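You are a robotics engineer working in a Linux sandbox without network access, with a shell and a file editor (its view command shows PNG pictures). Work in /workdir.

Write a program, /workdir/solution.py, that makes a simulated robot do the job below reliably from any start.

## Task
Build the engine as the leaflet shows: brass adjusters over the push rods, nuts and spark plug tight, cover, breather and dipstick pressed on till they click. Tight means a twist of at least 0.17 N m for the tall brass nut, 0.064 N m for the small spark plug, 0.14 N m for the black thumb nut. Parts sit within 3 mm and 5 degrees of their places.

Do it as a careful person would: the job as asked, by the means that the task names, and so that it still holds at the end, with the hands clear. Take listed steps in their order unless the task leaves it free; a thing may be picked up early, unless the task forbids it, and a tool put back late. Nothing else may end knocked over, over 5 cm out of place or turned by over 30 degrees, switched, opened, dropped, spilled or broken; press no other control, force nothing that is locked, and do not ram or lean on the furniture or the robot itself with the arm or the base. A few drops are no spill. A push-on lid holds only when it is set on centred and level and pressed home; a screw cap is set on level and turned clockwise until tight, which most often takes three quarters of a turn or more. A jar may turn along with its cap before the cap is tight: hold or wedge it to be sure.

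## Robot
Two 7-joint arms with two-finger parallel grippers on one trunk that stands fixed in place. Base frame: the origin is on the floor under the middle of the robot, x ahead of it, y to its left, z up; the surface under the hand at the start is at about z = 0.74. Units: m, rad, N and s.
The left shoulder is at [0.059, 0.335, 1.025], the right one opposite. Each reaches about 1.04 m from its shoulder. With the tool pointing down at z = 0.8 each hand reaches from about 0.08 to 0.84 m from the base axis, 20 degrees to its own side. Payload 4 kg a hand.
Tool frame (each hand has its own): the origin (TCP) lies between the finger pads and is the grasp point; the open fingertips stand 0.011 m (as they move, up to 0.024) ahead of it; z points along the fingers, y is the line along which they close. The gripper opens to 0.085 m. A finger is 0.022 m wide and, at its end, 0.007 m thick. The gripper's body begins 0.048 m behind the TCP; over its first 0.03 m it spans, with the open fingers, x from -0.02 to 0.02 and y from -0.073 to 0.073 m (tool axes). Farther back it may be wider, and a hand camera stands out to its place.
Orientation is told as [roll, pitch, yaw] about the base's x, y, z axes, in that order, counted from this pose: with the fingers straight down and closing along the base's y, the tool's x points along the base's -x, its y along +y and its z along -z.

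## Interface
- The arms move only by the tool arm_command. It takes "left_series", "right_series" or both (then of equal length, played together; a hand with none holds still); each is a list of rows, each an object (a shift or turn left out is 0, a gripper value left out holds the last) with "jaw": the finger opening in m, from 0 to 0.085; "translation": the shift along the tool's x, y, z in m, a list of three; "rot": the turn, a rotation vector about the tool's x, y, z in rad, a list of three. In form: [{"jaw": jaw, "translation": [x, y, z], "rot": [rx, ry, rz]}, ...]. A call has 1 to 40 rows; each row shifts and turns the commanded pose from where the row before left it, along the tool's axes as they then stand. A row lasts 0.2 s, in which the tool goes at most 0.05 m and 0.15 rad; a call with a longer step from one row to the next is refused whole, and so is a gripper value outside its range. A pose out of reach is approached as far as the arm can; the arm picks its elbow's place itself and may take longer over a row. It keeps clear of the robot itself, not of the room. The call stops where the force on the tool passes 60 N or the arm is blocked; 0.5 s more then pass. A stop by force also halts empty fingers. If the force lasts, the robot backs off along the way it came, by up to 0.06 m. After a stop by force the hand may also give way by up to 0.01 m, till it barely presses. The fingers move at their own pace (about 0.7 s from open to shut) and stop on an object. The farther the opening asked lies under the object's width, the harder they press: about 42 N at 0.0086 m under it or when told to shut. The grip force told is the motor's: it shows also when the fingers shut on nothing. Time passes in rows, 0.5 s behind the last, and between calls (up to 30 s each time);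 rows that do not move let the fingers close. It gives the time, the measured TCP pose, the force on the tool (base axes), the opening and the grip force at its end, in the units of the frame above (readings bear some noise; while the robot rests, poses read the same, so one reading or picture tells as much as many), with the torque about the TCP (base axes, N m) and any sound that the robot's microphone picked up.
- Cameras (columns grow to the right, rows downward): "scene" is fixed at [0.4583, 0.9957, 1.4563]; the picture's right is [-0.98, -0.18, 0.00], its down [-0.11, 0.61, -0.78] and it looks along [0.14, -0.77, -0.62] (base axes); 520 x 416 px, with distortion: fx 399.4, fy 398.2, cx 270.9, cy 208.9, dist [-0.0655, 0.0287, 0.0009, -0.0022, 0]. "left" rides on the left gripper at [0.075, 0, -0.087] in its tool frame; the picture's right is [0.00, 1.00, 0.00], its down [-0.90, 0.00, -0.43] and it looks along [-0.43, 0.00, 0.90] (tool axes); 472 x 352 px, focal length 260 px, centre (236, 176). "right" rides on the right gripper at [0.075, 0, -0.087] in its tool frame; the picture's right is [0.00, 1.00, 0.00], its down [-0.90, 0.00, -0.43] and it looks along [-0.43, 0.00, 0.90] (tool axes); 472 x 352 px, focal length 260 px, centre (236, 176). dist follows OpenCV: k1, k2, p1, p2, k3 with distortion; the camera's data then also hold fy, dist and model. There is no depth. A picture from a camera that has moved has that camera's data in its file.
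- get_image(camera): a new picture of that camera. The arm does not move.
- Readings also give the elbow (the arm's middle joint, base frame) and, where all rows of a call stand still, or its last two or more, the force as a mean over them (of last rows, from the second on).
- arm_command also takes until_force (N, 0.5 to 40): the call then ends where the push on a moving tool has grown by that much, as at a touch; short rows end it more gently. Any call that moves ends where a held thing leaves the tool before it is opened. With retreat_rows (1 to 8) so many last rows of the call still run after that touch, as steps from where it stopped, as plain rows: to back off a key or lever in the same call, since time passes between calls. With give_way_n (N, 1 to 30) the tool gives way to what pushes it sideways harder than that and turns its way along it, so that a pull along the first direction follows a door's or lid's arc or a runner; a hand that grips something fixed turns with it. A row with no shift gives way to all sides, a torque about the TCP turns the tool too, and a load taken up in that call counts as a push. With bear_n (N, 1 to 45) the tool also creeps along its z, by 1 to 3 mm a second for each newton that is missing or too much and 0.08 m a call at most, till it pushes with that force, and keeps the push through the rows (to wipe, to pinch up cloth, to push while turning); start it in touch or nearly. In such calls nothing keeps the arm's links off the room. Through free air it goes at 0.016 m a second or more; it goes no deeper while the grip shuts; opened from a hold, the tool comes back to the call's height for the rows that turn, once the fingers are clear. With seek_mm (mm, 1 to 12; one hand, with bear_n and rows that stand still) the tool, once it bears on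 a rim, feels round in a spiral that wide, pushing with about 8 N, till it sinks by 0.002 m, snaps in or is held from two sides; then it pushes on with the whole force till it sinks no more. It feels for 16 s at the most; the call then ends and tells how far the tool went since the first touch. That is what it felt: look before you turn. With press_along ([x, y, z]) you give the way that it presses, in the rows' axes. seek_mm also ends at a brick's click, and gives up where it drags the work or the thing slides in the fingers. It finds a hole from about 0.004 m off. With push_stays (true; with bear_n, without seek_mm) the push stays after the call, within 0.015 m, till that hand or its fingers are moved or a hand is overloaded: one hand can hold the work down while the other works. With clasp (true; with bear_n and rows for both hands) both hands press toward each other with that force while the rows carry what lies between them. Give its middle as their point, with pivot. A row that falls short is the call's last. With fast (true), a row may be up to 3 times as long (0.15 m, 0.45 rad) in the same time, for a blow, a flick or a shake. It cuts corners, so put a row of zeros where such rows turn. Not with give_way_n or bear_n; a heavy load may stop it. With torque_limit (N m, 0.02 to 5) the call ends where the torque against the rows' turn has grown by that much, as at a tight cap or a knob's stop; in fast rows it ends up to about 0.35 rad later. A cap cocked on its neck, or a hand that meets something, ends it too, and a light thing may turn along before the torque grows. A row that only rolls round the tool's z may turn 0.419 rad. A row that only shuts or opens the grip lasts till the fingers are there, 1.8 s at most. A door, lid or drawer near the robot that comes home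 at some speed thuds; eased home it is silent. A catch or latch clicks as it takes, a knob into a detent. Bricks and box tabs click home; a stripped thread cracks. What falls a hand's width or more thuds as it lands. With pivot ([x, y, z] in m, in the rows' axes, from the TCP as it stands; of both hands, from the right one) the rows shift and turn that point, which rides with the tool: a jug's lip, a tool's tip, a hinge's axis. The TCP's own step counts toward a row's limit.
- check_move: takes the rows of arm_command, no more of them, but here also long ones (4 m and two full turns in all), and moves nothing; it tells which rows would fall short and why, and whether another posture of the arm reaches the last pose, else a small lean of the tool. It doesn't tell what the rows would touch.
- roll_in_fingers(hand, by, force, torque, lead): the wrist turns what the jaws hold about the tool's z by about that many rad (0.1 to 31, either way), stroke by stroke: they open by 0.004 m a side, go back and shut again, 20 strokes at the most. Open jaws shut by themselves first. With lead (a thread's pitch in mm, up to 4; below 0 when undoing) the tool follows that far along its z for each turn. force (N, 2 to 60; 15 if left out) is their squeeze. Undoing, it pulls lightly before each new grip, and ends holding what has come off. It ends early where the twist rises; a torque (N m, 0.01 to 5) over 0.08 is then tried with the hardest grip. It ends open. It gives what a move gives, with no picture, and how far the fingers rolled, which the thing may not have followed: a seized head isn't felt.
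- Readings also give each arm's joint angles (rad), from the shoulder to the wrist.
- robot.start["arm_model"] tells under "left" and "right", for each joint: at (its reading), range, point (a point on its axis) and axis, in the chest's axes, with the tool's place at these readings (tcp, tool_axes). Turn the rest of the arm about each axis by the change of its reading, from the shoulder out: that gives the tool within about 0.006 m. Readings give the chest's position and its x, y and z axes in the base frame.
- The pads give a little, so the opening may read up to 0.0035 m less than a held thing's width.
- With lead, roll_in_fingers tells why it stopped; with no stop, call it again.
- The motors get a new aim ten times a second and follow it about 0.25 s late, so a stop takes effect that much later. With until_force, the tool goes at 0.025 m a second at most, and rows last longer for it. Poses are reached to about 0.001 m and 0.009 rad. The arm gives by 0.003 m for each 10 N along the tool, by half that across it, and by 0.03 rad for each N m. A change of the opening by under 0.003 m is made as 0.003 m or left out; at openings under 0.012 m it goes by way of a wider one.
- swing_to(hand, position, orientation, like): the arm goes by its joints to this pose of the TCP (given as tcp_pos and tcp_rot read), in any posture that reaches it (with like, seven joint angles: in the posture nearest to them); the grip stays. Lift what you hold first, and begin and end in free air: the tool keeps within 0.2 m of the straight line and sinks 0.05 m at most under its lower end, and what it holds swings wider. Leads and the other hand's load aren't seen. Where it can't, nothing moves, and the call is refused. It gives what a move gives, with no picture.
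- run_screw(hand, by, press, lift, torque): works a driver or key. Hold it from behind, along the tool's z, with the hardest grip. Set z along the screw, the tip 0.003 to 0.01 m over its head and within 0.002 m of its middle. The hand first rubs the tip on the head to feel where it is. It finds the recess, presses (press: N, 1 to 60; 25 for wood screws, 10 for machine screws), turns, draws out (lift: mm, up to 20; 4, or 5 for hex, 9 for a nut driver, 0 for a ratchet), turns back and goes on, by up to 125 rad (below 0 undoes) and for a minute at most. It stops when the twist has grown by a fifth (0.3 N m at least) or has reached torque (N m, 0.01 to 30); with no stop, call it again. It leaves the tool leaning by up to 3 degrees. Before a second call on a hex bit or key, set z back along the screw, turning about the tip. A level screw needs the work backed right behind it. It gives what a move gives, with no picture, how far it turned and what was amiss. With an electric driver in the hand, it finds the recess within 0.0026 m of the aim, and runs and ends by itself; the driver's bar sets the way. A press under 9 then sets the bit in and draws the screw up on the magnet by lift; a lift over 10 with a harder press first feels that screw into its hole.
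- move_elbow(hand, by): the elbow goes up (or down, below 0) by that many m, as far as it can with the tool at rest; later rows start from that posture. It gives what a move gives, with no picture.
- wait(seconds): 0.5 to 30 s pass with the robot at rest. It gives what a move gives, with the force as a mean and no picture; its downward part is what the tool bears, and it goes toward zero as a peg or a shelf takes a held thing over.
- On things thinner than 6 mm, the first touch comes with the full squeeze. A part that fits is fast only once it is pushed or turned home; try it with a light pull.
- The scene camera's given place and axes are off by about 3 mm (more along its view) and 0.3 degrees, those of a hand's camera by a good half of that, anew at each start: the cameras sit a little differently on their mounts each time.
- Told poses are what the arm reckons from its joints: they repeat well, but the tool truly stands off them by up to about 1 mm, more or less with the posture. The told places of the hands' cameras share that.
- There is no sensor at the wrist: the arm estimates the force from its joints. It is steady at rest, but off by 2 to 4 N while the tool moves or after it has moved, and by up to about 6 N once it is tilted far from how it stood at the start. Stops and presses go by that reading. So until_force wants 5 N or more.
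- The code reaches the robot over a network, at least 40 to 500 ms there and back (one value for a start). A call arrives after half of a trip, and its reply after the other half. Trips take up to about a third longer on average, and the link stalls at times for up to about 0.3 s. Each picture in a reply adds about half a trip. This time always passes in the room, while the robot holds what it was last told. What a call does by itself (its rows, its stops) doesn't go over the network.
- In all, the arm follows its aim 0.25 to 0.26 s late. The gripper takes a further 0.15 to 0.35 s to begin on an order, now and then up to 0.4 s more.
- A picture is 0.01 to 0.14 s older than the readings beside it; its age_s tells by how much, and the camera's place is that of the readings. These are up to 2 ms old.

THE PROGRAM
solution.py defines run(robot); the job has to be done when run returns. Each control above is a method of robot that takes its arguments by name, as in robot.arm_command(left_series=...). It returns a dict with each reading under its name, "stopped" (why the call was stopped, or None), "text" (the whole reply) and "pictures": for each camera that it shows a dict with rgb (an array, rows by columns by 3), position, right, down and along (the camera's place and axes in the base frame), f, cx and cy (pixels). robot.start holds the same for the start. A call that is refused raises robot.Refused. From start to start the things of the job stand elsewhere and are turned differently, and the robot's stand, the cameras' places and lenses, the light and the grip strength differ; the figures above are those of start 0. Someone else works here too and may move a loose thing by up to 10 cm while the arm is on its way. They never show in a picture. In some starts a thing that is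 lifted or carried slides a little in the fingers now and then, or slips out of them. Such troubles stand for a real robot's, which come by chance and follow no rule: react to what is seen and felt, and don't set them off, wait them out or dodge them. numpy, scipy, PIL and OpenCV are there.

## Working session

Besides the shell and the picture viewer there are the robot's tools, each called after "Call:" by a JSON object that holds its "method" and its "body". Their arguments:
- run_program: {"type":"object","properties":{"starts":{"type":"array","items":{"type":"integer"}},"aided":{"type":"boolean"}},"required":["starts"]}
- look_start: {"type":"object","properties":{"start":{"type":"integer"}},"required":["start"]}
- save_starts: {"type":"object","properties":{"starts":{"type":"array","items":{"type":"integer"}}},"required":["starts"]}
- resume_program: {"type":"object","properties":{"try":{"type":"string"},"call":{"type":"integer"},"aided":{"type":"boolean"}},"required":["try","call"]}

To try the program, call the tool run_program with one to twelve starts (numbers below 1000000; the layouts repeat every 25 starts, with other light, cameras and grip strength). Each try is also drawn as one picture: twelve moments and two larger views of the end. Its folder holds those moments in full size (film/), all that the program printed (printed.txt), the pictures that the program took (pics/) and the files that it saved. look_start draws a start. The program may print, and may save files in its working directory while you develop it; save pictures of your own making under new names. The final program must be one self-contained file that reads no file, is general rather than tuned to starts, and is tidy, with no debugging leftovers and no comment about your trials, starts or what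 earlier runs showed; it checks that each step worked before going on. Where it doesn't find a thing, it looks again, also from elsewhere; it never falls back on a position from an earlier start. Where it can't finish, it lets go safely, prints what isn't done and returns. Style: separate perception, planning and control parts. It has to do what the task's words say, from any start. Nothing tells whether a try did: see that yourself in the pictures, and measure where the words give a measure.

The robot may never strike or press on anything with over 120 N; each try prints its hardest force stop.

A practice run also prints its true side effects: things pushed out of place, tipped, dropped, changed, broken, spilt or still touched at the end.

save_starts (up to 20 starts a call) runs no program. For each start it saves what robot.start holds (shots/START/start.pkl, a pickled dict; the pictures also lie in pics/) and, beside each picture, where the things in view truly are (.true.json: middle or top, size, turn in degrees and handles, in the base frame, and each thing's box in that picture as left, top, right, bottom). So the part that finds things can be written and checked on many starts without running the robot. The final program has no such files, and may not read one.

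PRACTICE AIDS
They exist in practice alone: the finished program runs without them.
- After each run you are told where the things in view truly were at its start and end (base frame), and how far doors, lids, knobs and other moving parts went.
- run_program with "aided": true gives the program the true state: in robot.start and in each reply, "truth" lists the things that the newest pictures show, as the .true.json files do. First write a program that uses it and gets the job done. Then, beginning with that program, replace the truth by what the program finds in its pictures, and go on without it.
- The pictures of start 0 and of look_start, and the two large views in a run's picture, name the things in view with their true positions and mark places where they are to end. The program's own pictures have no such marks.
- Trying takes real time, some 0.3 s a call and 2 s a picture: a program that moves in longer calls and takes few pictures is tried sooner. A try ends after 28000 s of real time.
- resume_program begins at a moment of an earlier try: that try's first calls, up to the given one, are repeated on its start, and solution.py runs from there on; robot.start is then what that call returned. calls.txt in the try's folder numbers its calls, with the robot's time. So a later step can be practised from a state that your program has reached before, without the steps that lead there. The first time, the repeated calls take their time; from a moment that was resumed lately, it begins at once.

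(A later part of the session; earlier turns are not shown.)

```bash
cd /workdir; cat src/10_geometry.py src/20_shapes.py src/25_gripper.py
```

```text
import copy
import itertools
import math
from collections import Counter
from contextlib import suppress
from dataclasses import dataclass, replace
from functools import cached_property, lru_cache, partial

import cv2
import numpy as np
from scipy import ndimage
from scipy.spatial.transform import Rotation

# =============================================================================
# Geometry. Poses are 4 x 4 matrices in the base frame; lengths are in metres.
# =============================================================================

MM = 1e-3
DEG = math.pi / 180
UP = np.array([0.0, 0.0, 1.0])
FINGERS_DOWN = np.diag([-1.0, 1.0, -1.0, 1.0])


class Trouble(Exception):
    """A step did not go as planned. The site, if there is one, is where to look what happened."""

    def __init__(self, message, site=None):
        super().__init__(message)
        self.site = site


def pose(position=(0, 0, 0), rotation=np.eye(3)):
    matrix = np.eye(4)
    matrix[:3, :3] = rotation
    matrix[:3, 3] = position
    return matrix


def shift(x=0.0, y=0.0, z=0.0):
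    return pose((x, y, z))


def turn(x=0.0, y=0.0, z=0.0):
    """The pose that turns by this rotation vector."""
    return pose(rotation=cv2.Rodrigues(np.array([x, y, z], float))[0])


def inverse(frame):
    return pose(-frame[:3, :3].T @ frame[:3, 3], frame[:3, :3].T)


def apply(frame, points):
    return np.asarray(points) @ frame[:3, :3].T + frame[:3, 3]


def unit(vectors):
    return vectors / np.maximum(np.linalg.norm(vectors, axis=-1, keepdims=True), 1e-12)


def wrap(angle, period=2 * math.pi):
    return (angle + period / 2) % period - period / 2


def rotation_vector(frame):
    return Rotation.from_matrix(frame[:3, :3]).as_rotvec()


def yaw_of(frame):
    return math.atan2(frame[1, 0], frame[0, 0])


def heading(tool):
    """The yaw of a tool pose whose fingers close along a level line."""
    return math.atan2(-tool[0, 1], tool[1, 1])


def gap(first, second):
    """The distance and the angle between two poses."""
    step = inverse(first) @ second
    return np.linalg.norm(step[:3, 3]), np.linalg.norm(rotation_vector(step))


def swing(start, end):
    """The shortest rotation vector that takes one direction to another."""
    axis = np.cross(start, end)
    return unit(axis) * math.atan2(np.linalg.norm(axis), np.dot(start, end))


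def tool_pose(position, yaw=0.0, pitch=0.0):
    """Fingers down, turned by yaw; a pitch above 0 points the camera more steeply down."""
    return shift(*position) @ turn(z=yaw) @ turn(y=pitch) @ FINGERS_DOWN


def raised(frame, height):
    return shift(z=height) @ frame


def at_height(frame, z):
    return raised(frame, z - frame[2, 3])


def straightened(tool):
    """The nearest pose with the fingers straight down."""
    return pose(tool[:3, 3], (turn(*swing(tool[:3, 2], -UP)) @ tool)[:3, :3])


def spun(frame, angle, point):
    """The pose after a turn about the vertical through the point."""
    return shift(*point) @ turn(z=angle) @ shift(*-point) @ frame


def glide(start, end, step=0.045, step_angle=0.14, extra_turns=0):
    """Poses on the straight way to end; z swings the short way while the tool rolls about it."""
    lean = swing(start[:3, 2], end[:3, 2])
    roll = yaw_of(inverse(turn(*lean) @ start) @ end) + 2 * math.pi * extra_turns
    way = end[:3, 3] - start[:3, 3]
    count = max(1, math.ceil(max(np.linalg.norm(way) / step,
                                 math.hypot(np.linalg.norm(lean), roll) / step_angle)))
    return [pose(start[:3, 3] + way * s, (turn(*lean * s) @ start @ turn(z=roll * s))[:3, :3])
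            for s in np.arange(1, count + 1) / count]


# =============================================================================
# Shapes: what the camera looks for and what the hand keeps clear of.
# =============================================================================

# Ranges of log(red / green), log(blue / green) and log(green), each less that of the mat.
COLOURS = {"mat": ((-0.1, 0.11), (-0.12, 0.1), (-0.9, 0.6)),
           "metal": ((0.14, 0.36), (0.03, 0.28), (-1.5, 9)),
           "mirror": ((-0.1, 9), (-0.14, 0.3), (-1.5, 9)),
           "black": ((0.09, 0.42), (-0.05, 0.32), (-9, -0.4)),
           "slate": ((0.13, 0.31), (0.08, 0.3), (-0.7, -0.1)),
           "white": ((0.15, 0.36), (0, 0.24), (-0.3, 9)),
           "yellow": ((0.26, 0.63), (-9, -0.2), (-9, 9)),
           "olive": ((0, 0.63), (-9, -0.16), (-9, 9)),
           "wood": ((0.35, 0.58), (-0.4, -0.1), (-0.7, 0.3)),
           "copper": ((0.6, 1.0), (-0.65, -0.18), (-9, 9)),
           "red": ((0.6, 9), (-0.17, 0.35), (-9, 9)),
           "blue": ((-9, 0.1), (0.28, 9), (-9, 9))}
COLOUR_NUMBERS = {name: number for number, name in enumerate(COLOURS)}
# Steep faces of steel and brass mirror what is round them, and so take on these colours.
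STEEP_COLOURS = np.array([COLOUR_NUMBERS[{"metal": "mirror", "yellow": "olive"}.get(name, name)] for name in COLOURS])


def rounded_outline(half, corner):
    """The corners, anticlockwise, of a rectangle with rounded corners; a circle at most."""
    angles = (np.arange(24) + 0.5) * math.pi / 12
    spokes = np.stack([np.cos(angles), np.sin(angles)], 1)
    if corner == 0:
        return np.sign(spokes[::6]) * half
    return np.sign(spokes) * (np.array(half) - corner) + spokes * corner


def along_outline(outline, spacing):
    """Evenly spread points on a closed outline, with the direction that it runs there."""
    sides = np.roll(outline, -1, 0) - outline
    ends = np.cumsum(np.linalg.norm(sides, axis=1))
    count = max(10, round(ends[-1] / spacing))
    runs = (np.arange(count) + 0.5) * ends[-1] / count
    side = np.searchsorted(ends, runs)
    tangents = unit(sides[side])
    return np.roll(outline, -1, 0)[side] - tangents * (ends[side] - runs)[:, None], tangents


def lifted(flat, z=0.0):
    return np.column_stack([flat, np.broadcast_to(z, len(flat))])


class Solid:
    """A prism along its own z with a rounded rectangle as its section. Sizes are given in mm.

    edges names those that show well: t(op rim), b(ottom rim) and s(ides). With no height
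    it is a hole or a mark on a face that looks up.
    """

    def __init__(self, xs, ys, zs, corner=0.0, colour=None, edges="tbs", frame=np.eye(4)):
        bounds = np.array([xs, ys, zs], float) * MM
        self.frame = frame @ shift(*bounds.mean(1))
        self.to_local = inverse(self.frame)
        self.half = (bounds[:, 1] - bounds[:, 0]) / 2
        self.corner, self.colour, self.edges = corner * MM, colour, edges
        self.outline = rounded_outline(self.half[:2], self.corner)
        sides = unit(np.roll(self.outline, -1, 0) - self.outline)
        self.normals = np.vstack([np.cross(lifted(sides), UP), UP, -UP])
        self.offsets = np.r_[np.sum(self.normals[:-2, :2] * self.outline, 1), self.half[2], self.half[2]]
        self.corners = apply(self.frame, np.vstack([lifted(self.outline, z) for z in (self.half[2], -self.half[2])]))

    def distance(self, points):
        """How far the points lie outside; below 0 inside."""
        beyond = np.abs(apply(self.to_local, points)) - self.half
        flat = beyond[..., :2] + self.corner
        aside = (np.linalg.norm(np.maximum(flat, 0), axis=-1) + np.minimum(flat.max(-1), 0)
                 - self.corner)
        above = beyond[..., 2]
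        return (np.hypot(np.maximum(aside, 0), np.maximum(above, 0))
                + np.minimum(np.maximum(aside, above), 0))

    def hides(self, points, eye):
        """Which of the points it hides from the eye."""
        inside = self.offsets - 0.25 * MM
        start = apply(self.to_local, points) @ self.normals.T - inside
        end = apply(self.to_local, eye) @ self.normals.T - inside
        with np.errstate(divide="ignore", invalid="ignore"):
            crossing = start / (start - end)
        enters = np.where(start > 0, np.where(end < 0, crossing, 2.0), 0.0).max(1)
        leaves = np.where((start <= 0) & (end > 0), crossing, 1.0).min(1)
        return enters < leaves

    def edge_samples(self, spacing):
        """Rows of point, tangent and the normals of the two faces that meet there, and
        whether the edge is a crease, which shows inside the silhouette too."""
        rows = []
        points, tangents = along_outline(self.outline, spacing)
        outward = np.cross(lifted(tangents), UP)
        for name, side in (("t", 1), ("b", -1)):
            if name in self.edges:
                cap = np.tile(UP * side, (len(points), 1))
                rows.append([lifted(points, side * self.half[2]), lifted(tangents),
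                             outward if self.half[2] else cap, cap, np.ones(len(points), bool)])
        if "s" in self.edges:
            count, walls = max(1, round(2 * self.half[2] / spacing)), self.normals[:-2]
            for z in ((np.arange(count) + 0.5) * 2 / count - 1) * self.half[2]:
                rows.append([lifted(self.outline, z), np.tile(UP, (len(walls), 1)), walls,
                             np.roll(walls, 1, 0), np.zeros(len(walls), bool)])
        return [[apply(self.frame, row[0])] + [v @ self.frame[:3, :3].T for v in row[1:4]] + [row[4]]
                for row in rows]

    def face_samples(self, spacing, inset=0.0):
        """Points spread over the surface, at least inset from its edges, and their normals."""
        def spread(half):
            count = max(2, math.ceil(2 * (half - inset) / spacing) + 1)
            return np.linspace(-1, 1, count) * max(half - inset, 0)
        rim, tangents = along_outline(self.outline, spacing)
        points = [lifted(rim, z) for z in spread(self.half[2])] if self.half[2] > inset else []
        normals = [np.cross(lifted(tangents), UP)] * len(points)
        grid = np.array(list(itertools.product(spread(self.half[0]), spread(self.half[1]))))
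        grid = grid[(grid @ self.normals[:-2, :2].T <= self.offsets[:-2] - inset + 1e-6).all(1)]
        grid = np.vstack([grid, [[0, 0]]])
        for side in (1, -1) if self.half[2] else (1,):
            points.append(lifted(grid, side * self.half[2]))
            normals.append(np.tile(UP * side, (len(grid), 1)))
        return apply(self.frame, np.vstack(points)), np.vstack(normals) @ self.frame[:3, :3].T


def rod(diameter, zs, x=0.0, y=0.0, **looks):
    radius = diameter / 2
    return Solid((x - radius, x + radius), (y - radius, y + radius), zs, radius, **looks)


def hole(diameter, z, x=0.0, y=0.0, colour=None):
    return rod(diameter, (z, z), x, y, colour=colour, edges="t")


class Shape:
    """Solids that make up one thing, with samples of its edges and faces."""

    def __init__(self, *solids, spacing=1.5):
        self.solids, self.spacing = solids, spacing * MM
        self.bodies = [solid for solid in solids if solid.half[2] > 0]
        self.hull = np.vstack([body.corners for body in self.bodies])
        self.middle = (self.hull.min(0) + self.hull.max(0)) / 2
        self.radius = np.linalg.norm(self.hull - self.middle, axis=1).max()

    @cached_property
    def edges(self):
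        rows = [row for solid in self.solids for row in solid.edge_samples(self.spacing)]
        return [np.concatenate(column) for column in zip(*rows)]

    @cached_property
    def skin(self):
        return np.vstack([body.face_samples(2.5 * MM)[0] for body in self.bodies])

    @cached_property
    def patches(self):
        """Points on the faces of known colour, with their normals and colours."""
        rows = []
        for solid in filter(lambda solid: solid.colour, self.solids):
            points, normals = solid.face_samples(1.5 * self.spacing, inset=0.8 * self.spacing)
            rows.append((points, normals, np.full(len(points), COLOUR_NUMBERS[solid.colour])))
        points, normals, colours = (np.concatenate(column) for column in zip(*rows))
        bare = self.distance(points + MM * normals) > 0.5 * MM
        for opening in filter(lambda solid: not solid.half[2] and not solid.colour, self.solids):
            bare &= opening.distance(points) > 0.5 * self.spacing
        return points[bare], normals[bare], colours[bare]

    def distance(self, points):
        return np.min([body.distance(points) for body in self.bodies], 0)

    def hides(self, points, eye):
        """Which of the points it hides from the eye."""
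        hidden = np.zeros(len(points), bool)
        behind = np.flatnonzero(passes_near(points, eye, self.middle, self.radius))
        for body in self.bodies if len(behind) else ():
            near = behind[passes_near(points[behind], eye, body.frame[:3, 3], np.linalg.norm(body.half))]
            if len(near):
                hidden[near] |= body.hides(points[near], eye)
        return hidden

    def visible_edges(self, eye):
        """The edge points that show from the eye, and their tangents."""
        points, tangents, first, second, crease = self.edges
        facing = [np.sum(normals * (eye - points), 1) > 0 for normals in (first, second)]
        shown = np.flatnonzero(np.where(crease, facing[0] | facing[1], facing[0] ^ facing[1]))
        shown = shown[~self.hides(points[shown], eye)]
        return points[shown], tangents[shown]

    def visible_patches(self, place, eye, most=60):
        """Some of its coloured points that face the eye when it is at this pose, and their colours."""
        points, normals, colours = self.patches
        eye = apply(inverse(place), eye)
        facing = some_of(np.flatnonzero(np.sum(normals * unit(eye - points), 1) > 0.4), 4 * most)
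        shown = some_of(facing[~self.hides(points[facing], eye)], most)
        steep = normals[shown] @ place[2, :3] < 0.4
        return apply(place, points[shown]), np.where(steep, STEEP_COLOURS[colours[shown]], colours[shown])


def passes_near(points, eye, centre, radius):
    """Which of the lines from the eye to the points touch the sphere."""
    rays = points - eye
    shares = np.clip(rays @ (centre - eye) / np.einsum("ij,ij->i", rays, rays), 0, 1)
    misses = rays * shares[:, None] - (centre - eye)
    return np.einsum("ij,ij->i", misses, misses) < radius ** 2


def some_of(items, most):
    """At most so many of the items, spread over them without falling into their rhythm."""
    if len(items) <= most:
        return items
    return items[(np.arange(most) * 0.618034 % 1 * len(items)).astype(int)]


@dataclass(eq=False)
class Thing:
    """A shape at a pose."""
    shape: Shape
    pose: np.ndarray

    def distance(self, points):
        return self.shape.distance(apply(inverse(self.pose), points))

    def hides(self, points, eye):
        to_local = inverse(self.pose)
        return self.shape.hides(apply(to_local, points), apply(to_local, eye))

    @property
    def middle(self):
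        return apply(self.pose, self.shape.middle)


@dataclass(eq=False)
class Load(Thing):
    """A thing in the fingers, with the point that they pinch and the way that was down
    when they took it, all in the tool's frame."""
    pinch: np.ndarray
    down: np.ndarray


# --- The gripper, in the tool's frame ---

ALONG_Y = turn(x=math.pi / 2)  # for solids that lie on their side: their z runs along -y
BOTH_FINGERS = (np.eye(4), turn(z=math.pi))
FULLY_OPEN = 0.085
CAMERA_MOUNT = shift(0.075, 0, -0.087) @ turn(y=-25.49 * DEG) @ turn(z=math.pi / 2)
OPEN_PADS = Shape(*[solid for finger in BOTH_FINGERS for solid in (
    Solid((-10.9, 10.9), (-35, 10.5), (42.7, 44.2), 2.5, frame=finger @ ALONG_Y),
    Solid((-10.9, 10.9), (-35, 10.5), (44.2, 49.5), 2.5, frame=finger @ ALONG_Y, edges="ts"),
    Solid((-14, 14), (-60, -24.5), (42, 72), frame=finger @ ALONG_Y, edges=""))], spacing=1.0)
HAND_BODY = [Solid((-20, 20), (-40, 40), (-80, -49)), Solid((-32, 32), (-40, 40), (-105, -75), 12),
             rod(80, (-180, -100)), rod(96, (-350, -180)), Solid((-57, -30), (-22, 22), (-127, -87)),
             Solid((35, 99), (-18, 18), (-121, -86)), Solid((35, 83), (-51, 51), (-179, -139))]


def fingertip(opening):
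    """How far the fingertips stand ahead of the TCP; they advance on an arc as they close."""
    return math.sqrt(0.0575 ** 2 - (opening / 2 - 0.0056) ** 2) - 0.0335


def link(start, end, half_width, finger):
    """A bar of the finger's linkage between two joints, given as (y, z) in mm."""
    run = np.subtract(end, start)
    frame = finger @ shift(0, *np.array(start) * MM) @ turn(x=-math.atan2(*run))
    return Solid((-half_width, half_width), (-6.5, 6.5), (-6, np.linalg.norm(run) + 6), frame=frame)


@lru_cache(maxsize=None)
def fingers(opening_mm):
    """Both fingers with their links at this opening."""
    inside, tip = opening_mm / 2, fingertip(opening_mm * MM) / MM
    bend = 0.8 * (1 - opening_mm / 85)
    inner, outer = (inside + 7.5, tip - 45), (inside + 25.5, tip - 51)
    knuckle = (30.6 + 31.7 * math.cos(bend - 0.12), -84 + 31.7 * math.sin(bend - 0.12))
    return Shape(*[solid for finger in BOTH_FINGERS for solid in (
        Solid((-11, 11), (inside, inside + 7), (tip - 38, tip), frame=finger),
        Solid((-8, 8), (inside + 7, inside + 13), (tip - 40, tip - 7), frame=finger),
        link((13, -78), inner, 20, finger), link(inner, outer, 14, finger),
        link(outer, knuckle, 14, finger), link((30.6, -84), knuckle, 12, finger))])
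```

```bash
cd /workdir; cat src/30_parts.py src/35_steps.py
```

```text
# --- The kit. A part's frame has its origin under the middle of its bore or axis, and lies
# --- parallel to the engine's once the part is fitted: z up, the push rods toward -x.

TABLE = 0.74
STUDS = [(x, y) for x in (30, -30) for y in (40, -40)]
VALVE_LINES = (10.5, -10.5)
ROCKER_STUD, PLUG_HOLE, OIL_TUBE, NIPPLE = (-22, 0), (30, 0), (-32, -108), (30, -108)


ROUND = 24  # the symmetry of a round part
UPRIGHT, LYING, UPSIDE_DOWN = np.eye(4), turn(y=-math.pi / 2), turn(x=math.pi)
ON_ANY_SIDE = (UPRIGHT, LYING, turn(y=math.pi / 2), turn(x=math.pi / 2), turn(x=-math.pi / 2), UPSIDE_DOWN)


class Part(Shape):
    """A named shape. symmetry counts the turns about z that leave it as it was; a reversible one
    is the same end for end. attitudes are the ways that it can lie, the usual one first; it may be
    set down in the first steady ones. Lying, it may also tip by some angle onto its foot."""

    def __init__(self, name, *solids, spacing=1.2, symmetry=1, reversible=False, attitudes=(UPRIGHT,),
                 steady=2, tips=0.0):
        super().__init__(*solids, spacing=spacing)
        self.name, self.symmetry, self.reversible = name, symmetry, reversible
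        self.rests = [self._resting(attitude) for attitude in attitudes]
        self.steady_rests = self.rests[:steady]
        self.lying = [self._resting(turn(y=angle) @ LYING) for angle in (0, tips)] if tips else []
        ends = (UPRIGHT, shift(z=2 * self.middle[2]) @ UPSIDE_DOWN)[:1 + reversible]
        self.symmetries = np.array([end @ turn(z=2 * math.pi * k / symmetry) for end in ends for k in range(symmetry)])

    def _resting(self, attitude):
        return shift(*-apply(attitude, self.middle)[:2], -apply(attitude, self.hull)[:, 2].min()) @ attitude

    def can_turn(self, place):
        """Whether a turn about the vertical makes a difference to it at this pose."""
        return self.symmetry != ROUND or abs(place[2, 2]) < 0.9

    def look_alikes(self, place):
        """The poses in which it looks much the same as at this one: turned about the vertical, or tipped."""
        leans, angles = [place], np.arange(4 // self.symmetry) * math.pi / 2
        if self.symmetry == ROUND:
            angles = (0, math.pi) if self.can_turn(place) and not self.reversible else (0,)
        if self.lying and self.can_turn(place):
            leans = [place @ inverse(nearest_attitude(self.lying, place)) @ rest for rest in self.lying]
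        return [spun(lean, angle, apply(lean, self.middle)) for lean in leans for angle in angles]

    def seen_from_above(self, rest):
        """Coloured points on it and their colours, and points just outside its outline."""
        points, colours = self.visible_patches(rest, 10 * UP, most=40)
        edges = apply(rest, self.visible_edges(10 * rest[2, :3])[0])
        outline = cv2.convexHull(edges[:, :2].astype(np.float32))[:, 0]
        halo, tangents = along_outline(outline, 0.04)
        heights = edges[np.linalg.norm(edges[:, :2] - halo[:, None], axis=2).argmin(1), 2]
        halo = lifted(halo, heights) + np.cross(lifted(tangents), UP) * min(4 * MM + 0.1 * self.radius, 0.015)
        return points, colours, halo


def nearest_attitude(rests, place):
    """The one of the rests in which the same side is up as at this pose."""
    return max(rests, key=lambda rest: rest[2, :3] @ place[2, :3])


def flange(zs, **looks):
    return Solid((-60, 46), (-52, 52), zs, 8, **looks)


def plate(name, height, colour, *marks, **traits):
    """A flange with the bore, the push rods' window and the holes for the studs."""
    return Part(name, flange((0, height), colour=colour, edges="t"), hole(41.3, height), *marks,
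                Solid((-51.3, -34.7), (-18.2, 18.2), (height, height), 3, edges="t"),
                *[hole(6.5, height, x, y) for x, y in STUDS], spacing=2.5, **traits)


def walls(xs, ys, zs, thickness):
    spans = [((x, x + thickness), ys) for x in (xs[0], xs[1] - thickness)]
    spans += [(xs, (y, y + thickness)) for y in (ys[0], ys[1] - thickness)]
    return [Solid(*span, zs, colour="metal", edges="") for span in spans]


CRANKCASE = Part(
    "crankcase",
    Solid((-79, 70), (-143, 124), (0, 6), colour="red", edges="tb"),
    Solid((-78, -68), (-50, 50), (5, 6.2), edges=""),
    Solid((-68, 58), (-62, 62), (6, 70), 14, edges=""),
    Solid((-54, 54), (-128, -50), (6, 46), 12, edges=""),
    flange((70, 80), colour="metal", edges="t"),
    rod(40.5, (80, 117), edges="ts"),
    rod(73.5, (-101.7, -77.7), 0, 46.7, colour="black", frame=ALONG_Y),
    rod(20, (-110, -62), 0, 46.7, edges="", frame=ALONG_Y),
    rod(19.8, (46, 94.7), *OIL_TUBE, edges="ts"), hole(10.7, 94.7, *OIL_TUBE),
    rod(18, (46, 68), *NIPPLE, edges="ts"), rod(9.6, (68, 80), *NIPPLE, edges=""),
    *[hole(10.7, 80, -43, y) for y in VALVE_LINES],
    *[rod(11, (6, 12), x, y, edges="") for x in (-69, 60) for y in (-133, 114)],
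    *[rod(5.5, (80, 177), x, y, edges="ts") for x, y in STUDS], spacing=3)
SOCKETS = [(105, 20, 12.3, 14), (63, 20, 12.3, 14), (21, 18, 10.5, 17),  # y, outside, inside, top
           (-21, 14.5, 6.5, 33), (-63, 14.5, 6.5, 33), (-105, 20, 11.5, 51)]
RACK = Part(
    "rack", Solid((-20.2, 20.2), (-124, 124), (0, 3.5), colour="slate", edges="t"),
    *[rod(outside, (3.5, top), 0, y, edges="ts" if top > 20 else "") for y, outside, _, top in SOCKETS],
    *[hole(inside, top, 0, y) for y, _, inside, top in SOCKETS], spacing=2.5)
GASKET_REST = Part(
    "gasket rest", Solid((-24, 24), (-126, 126), (0, 2), colour="wood", edges="t"),
    *[Solid((-45, 45), (y - 4, y + 4), (2, 12), colour="wood", edges="t") for y in (-97, -39, 39, 97)],
    spacing=4, symmetry=2)
LEAFLET = Part(
    "leaflet", Solid((0, 304), (-213, 213), (-2, 0), colour="white", edges="t", frame=turn(y=-60 * DEG)),
    Solid((5, 200), (-215, 215), (0, 8), edges=""), spacing=8)

FOLLOWER = Part(
    "cam follower",
    rod(11.6, (0, 10), colour="metal", edges=""), rod(11.6, (10, 27), colour="metal", edges="s"),
    rod(11, (27, 28), colour="metal", edges="t"),
    spacing=1, symmetry=ROUND, reversible=True, attitudes=(UPRIGHT, LYING))
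BASE_GASKET = plate("base gasket", 1.5, "yellow")
HEAD_GASKET = plate("head gasket", 1.5, "copper")
BARREL = plate("barrel", 56, "black", hole(44.5, 56))
HEAD = Part(
    "cylinder head", flange((0, 26), colour="metal", edges="t"), *[hole(6.5, 26, x, y) for x, y in STUDS],
    hole(9.5, 26, *PLUG_HOLE), hole(19, 26, *PLUG_HOLE), rod(5.5, (26, 69), *ROCKER_STUD, edges="ts"),
    *walls((-58, 14), (-24, 24), (26, 34), 4), *walls((-54.6, 10.6), (-20.5, 20.5), (26, 41.5), 2.7),
    Solid((-54.6, 10.6), (-20.5, 20.5), (41.5, 41.5), 3, edges="t"),
    Solid((-51.9, 7.9), (-17.8, 17.8), (41.5, 41.5), 1, edges="t"),
    *[hole(6, 26, -43, y) for y in VALVE_LINES], *[rod(15, (26, 41), 0, y, edges="t") for y in VALVE_LINES],
    spacing=2.5)
NUT = Part(
    "brass nut", rod(14.7, (0, 16.9), colour="yellow"), rod(22, (16.9, 30), colour="yellow"), hole(5.7, 30),
    symmetry=ROUND, attitudes=(LYING, UPRIGHT, UPSIDE_DOWN), tips=14 * DEG)
SPARK_PLUG = Part(
    "spark plug", rod(10, (0, 10), edges="bs"), rod(17, (10, 21), colour="metal", edges="ts"),
    rod(12.2, (21, 40), colour="white", edges="s"), rod(11.8, (40, 55), colour="metal", edges="s"),
    rod(9.5, (55, 57), edges="t"), rod(5.8, (57, 66), colour="metal", edges="ts"),
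    symmetry=ROUND, attitudes=(turn(y=-3 * DEG) @ LYING,))
PUSH_ROD = Part(
    "push rod", rod(5.7, (1.5, 90.5), colour="metal", edges="s"), rod(3.8, (0, 92), colour="metal", edges="tb"),
    symmetry=ROUND, reversible=True, attitudes=(LYING,))
ROCKER = Part(
    "rocker", Solid((-8.1, 8.1), (-6.6, 6.6), (0, 32.3), 1.5, "metal", "t"), hole(5.9, 32.3),
    *[Solid(xs, (y - 3.8, y + 3.8), (-8, 0), colour="black", edges="t", frame=shift(z=0.030) @ turn(y=slope))
      for y in VALVE_LINES for xs, slope in (((-25, 1), -0.2), ((-1, 24), 0.2))],
    *[rod(7.8, (25, 30.4), -20.5, y, colour="yellow", edges="t") for y in VALVE_LINES])
THUMB_NUT = Part(
    "thumb nut", rod(14, (0, 3.5), colour="black", edges="b"), rod(21.7, (3.5, 14), colour="black"),
    hole(5.8, 14), symmetry=ROUND, attitudes=(UPRIGHT, LYING, UPSIDE_DOWN))
COVER = Part(
    "rocker cover", Solid((-35.6, 35.6), (-23.7, 23.7), (0, 43), 4, "red"),
    *[Solid((-27, 27), (y - 1.5, y + 1.5), (43, 45), edges="t") for y in (-12, -4, 4, 12)],
    spacing=2.5, symmetry=2, attitudes=ON_ANY_SIDE, steady=4)
DIPSTICK = Part(
    "dipstick", rod(4.5, (0, 35.5), colour="metal", edges="s"), rod(11, (35.5, 44.5), colour="black", edges="s"),
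    rod(19.3, (44.5, 62.5), colour="yellow", edges="bs"), rod(17, (62.5, 64), colour="yellow", edges="t"),
    symmetry=ROUND, attitudes=(LYING,))
BREATHER = Part(
    "breather", rod(17.4, (0, 10), colour="black", edges="bs"), rod(28.7, (10, 13), edges=""),
    rod(27.9, (13, 26), colour="blue", edges="bs"), rod(28.7, (26, 29.2), colour="metal", edges="t"),
    symmetry=ROUND, attitudes=(UPRIGHT, LYING, UPSIDE_DOWN))

# Where parts stand in the rack, and how deep.
RACKED = {SPARK_PLUG: ([shift(0, 21 * MM, 7 * MM)], 10 * MM),
          PUSH_ROD: ([shift(0, y * MM, 5 * MM) for y in (-21, -63)], 28 * MM)}
GASKETS, GASKET_LEVEL = (BASE_GASKET, HEAD_GASKET), 12 * MM


# --- How each part can be held, and the steps of the leaflet ---

@dataclass(eq=False)
class Hold:
    """The tool's pose and the pinched point in a part's frame, and the opening on it; the jaws
    may open wider by play. A rough hold is good only for shifting the part. In a grazing one
    the fingertips have to touch what the part lies on."""
    tool: np.ndarray
    point: np.ndarray
    width: float
    play: float
    cost: float
    rough: bool = False
    grazing: bool = False


def holds(point, width, bites, yaws=(0,), pitches=(0,), play=14, cost=0.0, **traits):
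    """Holds about a point of a part, in mm and degrees. Each bite tells how far that point
    lies aside of the pads' middle and how far behind their tips."""
    deepest = max(depth for _, depth in bites)
    return [Hold(tool_pose(np.array(point) * MM, yaw * DEG, pitch * DEG)
                 @ shift(aside * MM, 0, depth * MM - fingertip(width * MM)),
                 np.array(point) * MM, width * MM, play * MM, cost + 0.06 * abs(aside) + 0.2 * (deepest - depth),
                 **traits)
            for aside, depth in bites for yaw in yaws for pitch in pitches]


def either_way(*angles):
    return sorted({sign * angle for angle in angles for sign in (1, -1)})


BITES = ((0, 7), (5, 7), (-5, 7), (0, 4), (6, 2.5), (-6, 2.5))
SLANTS = either_way(0, 15, 30, 45, 60, 75, 90)
ANY_SLANT = SLANTS + either_way(105, 120, 135)
# A gasket is held between its window and its edge. Off a bare top, only the pads' corners can pinch it.
GASKET_HOLDS = (
    holds((-55.6, 0, 0), 8.9, ((0, 5.5),), (90, -90), play=6)
    + holds((-55.6, 0, 0), 8.9, ((5, 5.5), (-5, 5.5)), (90, -90), play=6, cost=0.7)
    + [hold for x, y, width, yaw in ((-55.6, 0, 8.9, 90), (-27.7, 0, 14, 90), (33.3, 0, 25.3, 90),
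                                     (0, 36.3, 31.3, 0), (0, -36.3, 31.3, 0))
       for pitch, cost in ((48, 3), (38, 5))
       for hold in holds((x, y, 0.6), width, ((11, 0),), (yaw, yaw - 180), (pitch,), play=6, cost=cost + width / 40,
                         rough=True, grazing=True)])
HOLDS = {
    FOLLOWER: holds((0, 0, 23), 11.8, BITES, pitches=SLANTS),
    BASE_GASKET: GASKET_HOLDS,
    BARREL: holds((-26.5, 0, 45), 14.9, ((0, 7),), either_way(90), play=6),
    HEAD_GASKET: GASKET_HOLDS,
    HEAD: holds((-8, 0, 27), 47.9, ((0, 0),), (0, 180)) + holds((-8, 0, 29), 47.9, ((0, 0),), (0, 180), (12, -12), cost=2),
    NUT: (holds((0, 0, 24), 22.1, BITES, pitches=ANY_SLANT)
          + holds((0, 0, 19.5), 22.1, ((0, 2),), pitches=(135, -135), cost=2)),
    SPARK_PLUG: holds((0, 0, 48), 11.9, BITES, pitches=SLANTS),
    PUSH_ROD: (holds((0, 0, 84), 5.9, ((0, 7),), pitches=(0, -15, -30, -45))
               + holds((0, 0, 84), 5.9, ((0, 7),), pitches=(15,), cost=1)
               + holds((0, 0, 78), 5.9, ((0, 2.2),), pitches=(90, -90), cost=1, grazing=True)),
    ROCKER: holds((0, 0, 26), 28.4, ((0, 7), (0, 4), (7, 6), (-7, 6)), (0, 180), SLANTS),
    THUMB_NUT: (holds((0, 0, 10), 21.5, BITES, pitches=SLANTS)
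                + holds((0, 0, 5), 21.5, ((0, 1),), pitches=(135, -135), cost=1)),
    COVER: (holds((0, 0, 34), 47.9, ((0, 10), (0, 5)), pitches=either_way(0, 15, 30, 45))
            + holds((0, 0, 22), 47.9, ((0, 3),), pitches=either_way(45, 90, 135), cost=1)
            + holds((0, 0, 22), 71.2, ((0, 3),), (90,), either_way(0, 45, 90, 135), play=12, cost=2)),
    DIPSTICK: holds((0, 0, 55), 19.3, BITES, pitches=SLANTS + either_way(105, 120)),
    BREATHER: holds((0, 0, 22), 28.4, BITES, pitches=ANY_SLANT),
}


class Step:
    """One part to fit. Heights are those of its foot in the engine's frame, in mm.

    The way in begins at the mouth; where it is shallow, the mouth's height is felt first. A light
    push takes the part down to rest, or else to its seat; from rest it is screwed on with the
    torque, or pressed on. It may fall the last drop mm by itself. The host is the thing to aim by.
    A sighting of the fitted part has at least the score shows.
    """

    def __init__(self, part, at, seat, mouth, host, rest=None, drop=0, torque=None, shallow=False, shows=0.5):
        self.part, self.host, self.torque, self.shallow, self.shows = part, host, torque, shallow, shows
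        self.seat = shift(*np.array([*at, seat]) * MM)
        self.travel = 0.0 if rest is None else (rest - seat) * MM
        self.way_in, self.drop = (mouth - seat) * MM - self.travel, drop * MM


THREAD_PITCH = 1 * MM
STEPS = [
    *[Step(FOLLOWER, (-43, y), 63, 80, CRANKCASE, drop=8, shallow=True) for y in VALVE_LINES],
    Step(BASE_GASKET, (0, 0), 80, 177, CRANKCASE, drop=22),
    Step(BARREL, (0, 0), 81.5, 177, CRANKCASE),
    Step(HEAD_GASKET, (0, 0), 137.5, 177, CRANKCASE, drop=10),
    Step(HEAD, (0, 0), 139, 177, CRANKCASE),
    *[Step(NUT, STUDS[k], 165, 177, CRANKCASE, rest=171, torque=0.28, shallow=True) for k in (0, 3, 1, 2)],
    Step(SPARK_PLUG, PLUG_HOLE, 154, 165, HEAD, rest=159, torque=0.12, shallow=True),
    *[Step(PUSH_ROD, (-43, y), 91, 165, HEAD, drop=40, shows=0.35) for y in VALVE_LINES],
    Step(ROCKER, ROCKER_STUD, 165, 208, HEAD, drop=8),
    Step(THUMB_NUT, ROCKER_STUD, 197, 208, HEAD, rest=203, torque=0.25, shallow=True),
    Step(COVER, ROCKER_STUD, 173, 181, HEAD, rest=175.5),
    Step(DIPSTICK, OIL_TUBE, 50, 59.2, CRANKCASE, rest=52.5),
    Step(BREATHER, NIPPLE, 69.7, 80, CRANKCASE, rest=71.3, shallow=True),
]
KIT = Counter(step.part for step in STEPS)
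```

```bash
cd /workdir; cat src/40_vision.py
```

```text
# =============================================================================
# Perception: pictures, and finding shapes in them by their colours and edges.
# =============================================================================

class Picture:
    """A picture with its camera's pose and, once that is known, the gripper that shows in it."""

    def __init__(self, data):
        axes = np.column_stack([data["right"], data["down"], data["along"]])
        self.stand_at(pose(data["position"], Rotation.from_matrix(axes).as_matrix()))
        self.focal = data["f"]
        self.centre = np.array([data["cx"], data["cy"]]) - 0.5
        self.rgb = np.asarray(data["rgb"], np.float32)
        self.size = np.array(self.rgb.shape[1::-1])
        self.tones = cv2.GaussianBlur(np.log(self.rgb + 25), (0, 0), 0.5)
        self.gripper = None

    def stand_at(self, camera):
        self.camera, self.eye, self.to_camera = camera, camera[:3, 3], inverse(camera)

    def project(self, points):
        local = apply(self.to_camera, points)
        return local[..., :2] / np.maximum(local[..., 2:], 1e-3) * self.focal + self.centre

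    def frames(self, points, border=3):
        pixels = self.project(points)
        return ((pixels > border) & (pixels < self.size - 1 - border)).all(-1)

    def shows(self, points, things=()):
        """Which of the points are in the picture, hidden neither by the gripper nor by the things."""
        shown = self.frames(points)
        for screen in filter(None, [self.gripper, *things]):
            shown[shown] = ~screen.hides(points[shown], self.eye)
        return shown

    def share_of(self, shape, place, things=()):
        """How much (0 to 1) of the side that the shape turns to the camera is in view."""
        points = shape.visible_patches(place, self.eye, most=20)[0]
        return self.shows(points, things).sum() / max(len(points), 1)

    def outline(self, shape, place, things=()):
        """The edge points of the shape that show, with their pixels and normals in the picture."""
        points, tangents = shape.visible_edges(apply(inverse(place), self.eye))
        shown = self.shows(apply(place, points), things)
        points, tangents = points[shown], tangents[shown]
        pixels = self.project(apply(place, points))
        runs = unit(self.project(apply(place, points + 0.1 * MM * tangents)) - pixels)
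        return points, pixels, runs[:, ::-1] * [1, -1]

    @cached_property
    def colour_maps(self):
        """For each of the colours, how well each pixel matches it, with the mat as the yardstick."""
        logs = np.log(cv2.GaussianBlur(self.rgb, (0, 0), 0.6) + 8)
        tints = np.stack([logs[..., 0] - logs[..., 1], logs[..., 2] - logs[..., 1], logs[..., 1]])
        greenish = (np.abs(tints[0] + 0.22) < 0.11) & (np.abs(tints[1] + 0.18) < 0.13)
        mat = np.median(tints[:, greenish], 1) if greenish.mean() > 0.02 else np.array([-0.22, -0.18, 4.8])
        tints = (tints - mat[:, None, None]).astype(np.float32)
        maps = [np.prod([np.clip(0.5 + np.minimum(tint - low, high - tint) / softness, 0, 1)
                         for tint, (low, high), softness in zip(tints, ranges, (0.08, 0.08, 0.25))], 0)
                for ranges in COLOURS.values()]
        return np.array(maps, np.float16)

    def discounted(self, things):
        """The same picture, but where the things may account for the colours, these count for
        less, and the mat is not missed."""
        masks = {is_red: np.zeros(self.size[::-1], np.uint8) for is_red in (False, True)}
        for thing in [self.gripper, *things]:
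            for body in thing.shape.bodies:
                corners = apply(thing.pose, body.corners)
                if apply(self.to_camera, corners)[:, 2].min() > 0.01:
                    outline = cv2.convexHull(np.rint(self.project(corners)).astype(np.int32))
                    cv2.fillConvexPoly(masks[body.colour == "red"], outline, 1)
        anything, red = (cv2.dilate(mask, np.ones((5, 5))) > 0 for mask in masks.values())
        other = copy.copy(self)
        other.edge_maps, other.colour_maps = self.edge_maps, self.colour_maps.copy()
        for colour, layer in zip(COLOURS, other.colour_maps):
            layer[anything | red if colour == "red" else anything] *= 0.65
        other.colour_maps[COLOUR_NUMBERS["mat"], anything | red] = 0.8
        return other

    @cached_property
    def edge_maps(self):
        """For each of twelve normals, how clearly an edge runs across it at each pixel."""
        across, down = (cv2.Scharr(self.tones, cv2.CV_32F, *d) / 32 for d in ((1, 0), (0, 1)))
        xx, xy, yy = ((a * b).sum(2) for a, b in ((across, across), (across, down), (down, down)))
        angles = np.arange(12) * math.pi / 6
        maps = [((xx - yy) * math.cos(a) + 2 * xy * math.sin(a)) / (xx + yy + 0.06 ** 2) for a in angles]
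        return np.array([cv2.GaussianBlur(m, (0, 0), 0.8) for m in maps], np.float16)

    def look_up(self, maps, layers, points):
        """The maps' values, each point in its own layer, where the points fall."""
        pixels = np.clip(np.rint(self.project(points)), 0, self.size - 1).astype(int)
        return maps[layers, pixels[..., 1], pixels[..., 0]].astype(np.float32)

    def edge_scores(self, shape, place, shifts, things=()):
        """How well the shape's edges lie on the picture's after each shift, and how many show."""
        points, _, normals = self.outline(shape, place, things)
        if len(points) < 8:
            return np.zeros(len(shifts)), 0
        some = some_of(np.arange(len(points)), 160)
        layers = np.rint(np.arctan2(normals[some, 1], normals[some, 0]) * 12 / math.pi).astype(int) % 12
        moved = apply(place, points[some]) + shifts[:, None]
        return self.look_up(self.edge_maps, layers, moved).mean(1), len(points)

    def colour_scores(self, shape, place, shifts, things=()):
        """How well the shape's colours match the picture's after each shift, and how many show."""
        points, colours = shape.visible_patches(place, self.eye)
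        shown = self.shows(points, things)
        if not shown.any():
            return np.zeros(len(shifts)), 0
        return self.look_up(self.colour_maps, colours[shown], points[shown] + shifts[:, None]).mean(1), shown.sum()

    def nearest_edges(self, pixels, normals, reach):
        """For each pixel, how far along its normal an edge lies, and how clear that is (0 to 1)."""
        steps = np.arange(-2 * math.ceil(reach) - 2, 2 * math.ceil(reach) + 3) / 2
        lines = pixels[:, None] + steps[:, None] * normals[:, None]
        aside = normals[:, None, ::-1] * [1, -1]
        profiles = sum(sample(self.tones, lines + k * aside) for k in (-0.8, 0, 0.8)) / 3
        slopes = np.linalg.norm(profiles[:, 2:] - profiles[:, :-2], axis=2)
        before, here, after = slopes[:, :-2], slopes[:, 1:-1], slopes[:, 2:]
        clarity = np.where((here >= before) & (here > after), here ** 2 / (here ** 2 + 0.12 ** 2), 0)
        offsets = steps[2:-2] + 0.25 * (after - before) / np.maximum(2 * here - before - after, 1e-6)
        best = np.argmax(clarity * np.sqrt(here) * np.exp(-(steps[2:-2] / reach) ** 2), 1)
        rows = np.arange(len(pixels))
        return np.clip(offsets[rows, best], -reach - 1, reach + 1), clarity[rows, best]


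def sample(image, pixels):
    """The image's values at an array (rows by columns by 2) of pixels."""
    return cv2.remap(image, pixels.astype(np.float32), None, cv2.INTER_LINEAR,
                     borderMode=cv2.BORDER_REPLICATE)


def grid(spans, step, axes=np.eye(3)):
    """Shifts on a grid that reaches this far to both sides along each of the axes."""
    lines = [np.arange(-round(span / step), round(span / step) + 1) * step for span in spans]
    return np.stack(np.meshgrid(*lines), -1).reshape(-1, len(spans)) @ axes[:, :len(spans)].T


@dataclass
class Sighting:
    """A pose for a shape, with how well its edges and its colours (0 to 1) bear it out,
    and by how much its score leads that of poses which look much the same."""
    pose: np.ndarray
    edges: float
    colours: float
    lead: float = 1.0

    @property
    def score(self):
        return math.sqrt(max(self.edges, 0) * self.colours)


class View:
    """What some pictures show between the things that are known to be there."""

    def __init__(self, pictures, things=()):
        self.pictures, self.things = list(pictures), list(things)

    def scores(self, shape, place, shifts=np.zeros((1, 3))):
        """How well the edges and how well the colours match after each of the shifts."""
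        means = []
        for measure in (Picture.edge_scores, Picture.colour_scores):
            results = [measure(picture, shape, place, shifts, self.things) for picture in self.pictures]
            total = sum((scores * count for scores, count in results), np.zeros(len(shifts)))
            means.append(total / max(sum(count for _, count in results), 1))
        return means

    def judge(self, shape, place):
        edges, colours = self.scores(shape, place)
        return Sighting(place, float(edges[0]), float(colours[0]))

    def best_of(self, shape, places, shifts, costs=0.0):
        """The best match among the poses after any of the shifts."""
        best = []
        for place in places:
            edges, colours = self.scores(shape, place, shifts)
            totals = edges + 0.5 * colours - costs
            best.append((totals.max(), shift(*shifts[totals.argmax()]) @ place))
        return max(best, key=lambda pair: pair[0])[1]

    def fit(self, shape, guess, freedom, about=None, reaches=(3, 2, 1.5, 1.5)):
        """Moves the shape from the guess until its edges lie on those of the pictures.

        freedom is the spread allowed in three shifts and three turns, in the axes of about
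        (by default the base's, at the shape's middle); 0 holds that one fixed.
        """
        about = shift(*apply(guess, shape.middle)) if about is None else about
        held, spread = inverse(about) @ guess, np.array(freedom, float)
        basis = np.diag(spread)[spread > 0]

        def placed(values):
            twist = values @ basis
            return about @ shift(*twist[:3]) @ turn(*twist[3:]) @ held

        values = np.zeros(len(basis))
        for reach in reaches:
            nudged = [placed(values + 0.01 * nudge) for nudge in np.eye(len(basis))]
            slopes, offsets, clarity = self._edge_offsets(shape, placed(values), nudged, reach)
            slopes, step = slopes / 0.01, np.zeros(len(basis))
            for _ in range(4):
                weights = clarity / (1 + ((offsets - slopes @ step) / (0.4 * reach)) ** 2) ** 2
                step = np.linalg.solve(slopes.T * weights @ slopes + np.eye(len(basis)),
                                       slopes.T @ (weights * offsets) - values)
            values = values + step
        return placed(values)

    def _edge_offsets(self, shape, place, nudged, reach):
        """For each edge point: how far each nudged pose moves it, and the edge found near it."""
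        rows = [(np.zeros((0, len(nudged))), np.zeros(0), np.zeros(0))]
        for picture in self.pictures:
            points, pixels, normals = picture.outline(shape, place, self.things)
            if len(points):
                moved = np.array([picture.project(apply(other, points)) - pixels for other in nudged])
                rows.append((np.sum(moved * normals, 2).T, *picture.nearest_edges(pixels, normals, reach)))
        return [np.concatenate(column) for column in zip(*rows)]

    def best_for(self, part, place, count=3):
        """The view through those of its pictures that show the part fullest and closest."""
        middle = apply(place, part.middle)

        def worth(picture):
            return picture.share_of(part, place, self.things) / np.linalg.norm(picture.eye - middle)

        return View(sorted(self.pictures, key=worth, reverse=True)[:count], self.things)

    def settle(self, part, place, reach, spin):
        """A sighting of a part that rests within reach and within the angle spin of this pose."""
        turns = part.can_turn(place)
        while True:
            middle, step = apply(place, part.middle), max(reach / 7, 0.6 * MM)
            angles = np.linspace(-spin, spin, 5) if turns else [0]
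            places = [spun(place, angle, middle) for angle in angles]
            place = self.best_of(part, places, grid([reach] * 2, step))
            if reach < 7 * MM and (spin < 0.15 or not turns):
                break
            reach, spin = reach / 2, spin / 2.5
        return self.judge(part, self.fit(part, place, (3 * MM, 3 * MM, 0, 0, 0, 0.05 * turns)))

    def settle_freely(self, part, place):
        """A sighting of a part that may lie on something, and so be higher than at this pose, and tilted."""
        for reach, tilt in ((6 * MM, 6 * DEG), (3 * MM, 3 * DEG), (1.5 * MM, 1.5 * DEG)):
            middle = apply(place, part.middle)
            places = [shift(*middle) @ turn(*lean) @ shift(*-middle) @ place for lean in grid((tilt, tilt), tilt)]
            place = self.best_of(part, places, grid([reach] * 3, reach / 3))
        place = self.fit(part, place, (2 * MM, 2 * MM, 2 * MM, 0.03, 0.03, 0.05))
        return self.judge(part, raised(place, max(TABLE - apply(place, part.hull)[:, 2].min(), 0)))

    def candidates(self, part, rest, spots, most):
        """Rough poses, the likeliest first, for the part lying like rest on one of the spots:
        its colours show inside its outline, and the mat outside."""
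        points, colours, halo = part.seen_from_above(rest)
        main = np.bincount(colours).argmax()
        own = points[colours == main]
        anchor = own[np.argmin(np.linalg.norm(own - own.mean(0), axis=1) + 1.2 * np.maximum(own[:, 2] - 0.06, 0))]
        centring = shift(-anchor[0], -anchor[1], 0)
        seen = self._matches(spots + UP * anchor[2], main)
        likely = np.nansum(seen, 0) > 0.3 * np.maximum(np.isfinite(seen).sum(0), 1)
        spots, shown = spots[likely], np.isfinite(seen[:, likely])
        if not len(spots):
            return []
        count = max(24, round(part.radius / (5 * MM))) if part.can_turn(rest) else 1
        frames = [turn(z=2 * math.pi * k / count) @ centring for k in range(count)]
        scores = np.array([self._mean_match(spots, shown, apply(frame, points), colours)
                           * self._mean_match(spots, shown, apply(frame, halo), COLOUR_NUMBERS["mat"])
                           for frame in frames])
        found = []
        while len(found) < most and scores.max() > 0.15:
            row, column = np.unravel_index(scores.argmax(), scores.shape)
            found.append(shift(*spots[column]) @ frames[row] @ rest)
            scores[:, np.linalg.norm(spots - spots[column], axis=1) < min(0.5 * part.radius, 0.04)] = 0
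        return found

    def _matches(self, points, colour):
        """For each picture and point, how well it has the colour; not a number where it is hidden."""
        matches = np.array([picture.look_up(picture.colour_maps, colour, points) for picture in self.pictures])
        promising = matches.max(0) > 0.4
        for picture, row in zip(self.pictures, matches):
            shown = promising.copy()
            shown[promising] = picture.shows(points[promising], self.things)
            row[~shown] = np.nan
        return matches

    def _mean_match(self, spots, shown, offsets, colours):
        """For each spot, how well the points round it have their colours in the pictures that show it."""
        total, count = np.zeros(len(spots)), np.full(len(spots), 0.3 * len(offsets))
        for picture, mask in zip(self.pictures, shown):
            probes = spots[mask, None] + offsets
            inside = picture.frames(probes)
            total[mask] += np.sum(picture.look_up(picture.colour_maps, colours, probes) * inside, 1)
            count[mask] += inside.sum(1)
        return total / count

    def search(self, part, rest, spots, most):
        """Sightings, one by one, of the part lying like rest on one of the spots."""
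        for rough in self.candidates(part, rest, spots, most):
            yield self.best_for(part, rough).identify(part, rough, min(3 * MM + part.radius / 4, 0.025))

    def identify(self, part, rough, reach):
        """A sighting of the part within reach of the rough pose, which may be the wrong way round."""
        spin = min(reach / part.radius, 0.4)
        best, *others = sorted((self.settle(part, guess, reach, spin) for guess in part.look_alikes(rough)),
                               key=lambda sighting: -sighting.score)
        return replace(best, lead=best.score - others[0].score) if others else best


class Camera:
    """A hand's camera. It sits a little off the place that its pictures tell."""

    def __init__(self):
        self.told_mount = self.mount = CAMERA_MOUNT
        self.calibrated = False

    def calibrate(self, shots, tools):
        """Learns the true mount from how the open fingers show in shots from these tool poses."""
        view = View(Picture(shot) for shot in shots)
        told = [apply(inverse(tool), picture.eye) for tool, picture in zip(tools, view.pictures)]
        self.told_mount = pose(np.mean(told, 0), CAMERA_MOUNT[:3, :3])
        for picture in view.pictures:
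            picture.stand_at(CAMERA_MOUNT)
        shifts = grid([9 * MM] * 3, 0.75 * MM)
        scores = sum(picture.edge_scores(OPEN_PADS, np.eye(4), shifts)[0] for picture in view.pictures)
        pads = view.fit(OPEN_PADS, shift(*shifts[scores.argmax()]), [20 * MM] * 3 + [0.002] * 3,
                        reaches=(2, 1.5, 1.5, 1.5))
        self.mount, self.calibrated = inverse(pads) @ CAMERA_MOUNT, True

    def picture(self, shot, opening):
        picture = Picture(shot)
        tool = picture.camera @ inverse(self.told_mount)
        picture.stand_at(tool @ self.mount)
        picture.gripper = Thing(fingers(round(opening / MM)), tool)
        return picture


def sight_load(picture, load):
    """A sighting, in the tool's frame, of the load. It may sit a little off between the pads,
    or its weight may have slid it further, either as it was lifted or as it hangs now."""
    view, tool, part = View([picture]), picture.gripper.pose, load.shape
    slides = [unit(down * [1, 0, 1]) * k * MM for down in (load.down, -tool[2, :3]) for k in range(3, 11)]
    offsets = np.vstack([grid((2 * MM, 0, 2 * MM), MM), slides])
    shifts, lengths = offsets @ tool[:3, :3].T, np.linalg.norm(offsets, axis=1) / MM
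    edges = view.scores(part, tool @ load.pose, shifts)[0]
    best = np.argmax(edges - np.minimum(0.06 * lengths, 0.17 + 0.008 * lengths))
    freedom = (0.5 * MM, 0.1 * MM, 0.5 * MM, 0.001, 0.003, 0.001)
    seen = view.fit(part, shift(*shifts[best]) @ tool @ load.pose, freedom, about=tool @ shift(*load.pinch))
    sighting = view.judge(part, seen)
    return Sighting(inverse(tool) @ seen, sighting.edges, sighting.colours)
```

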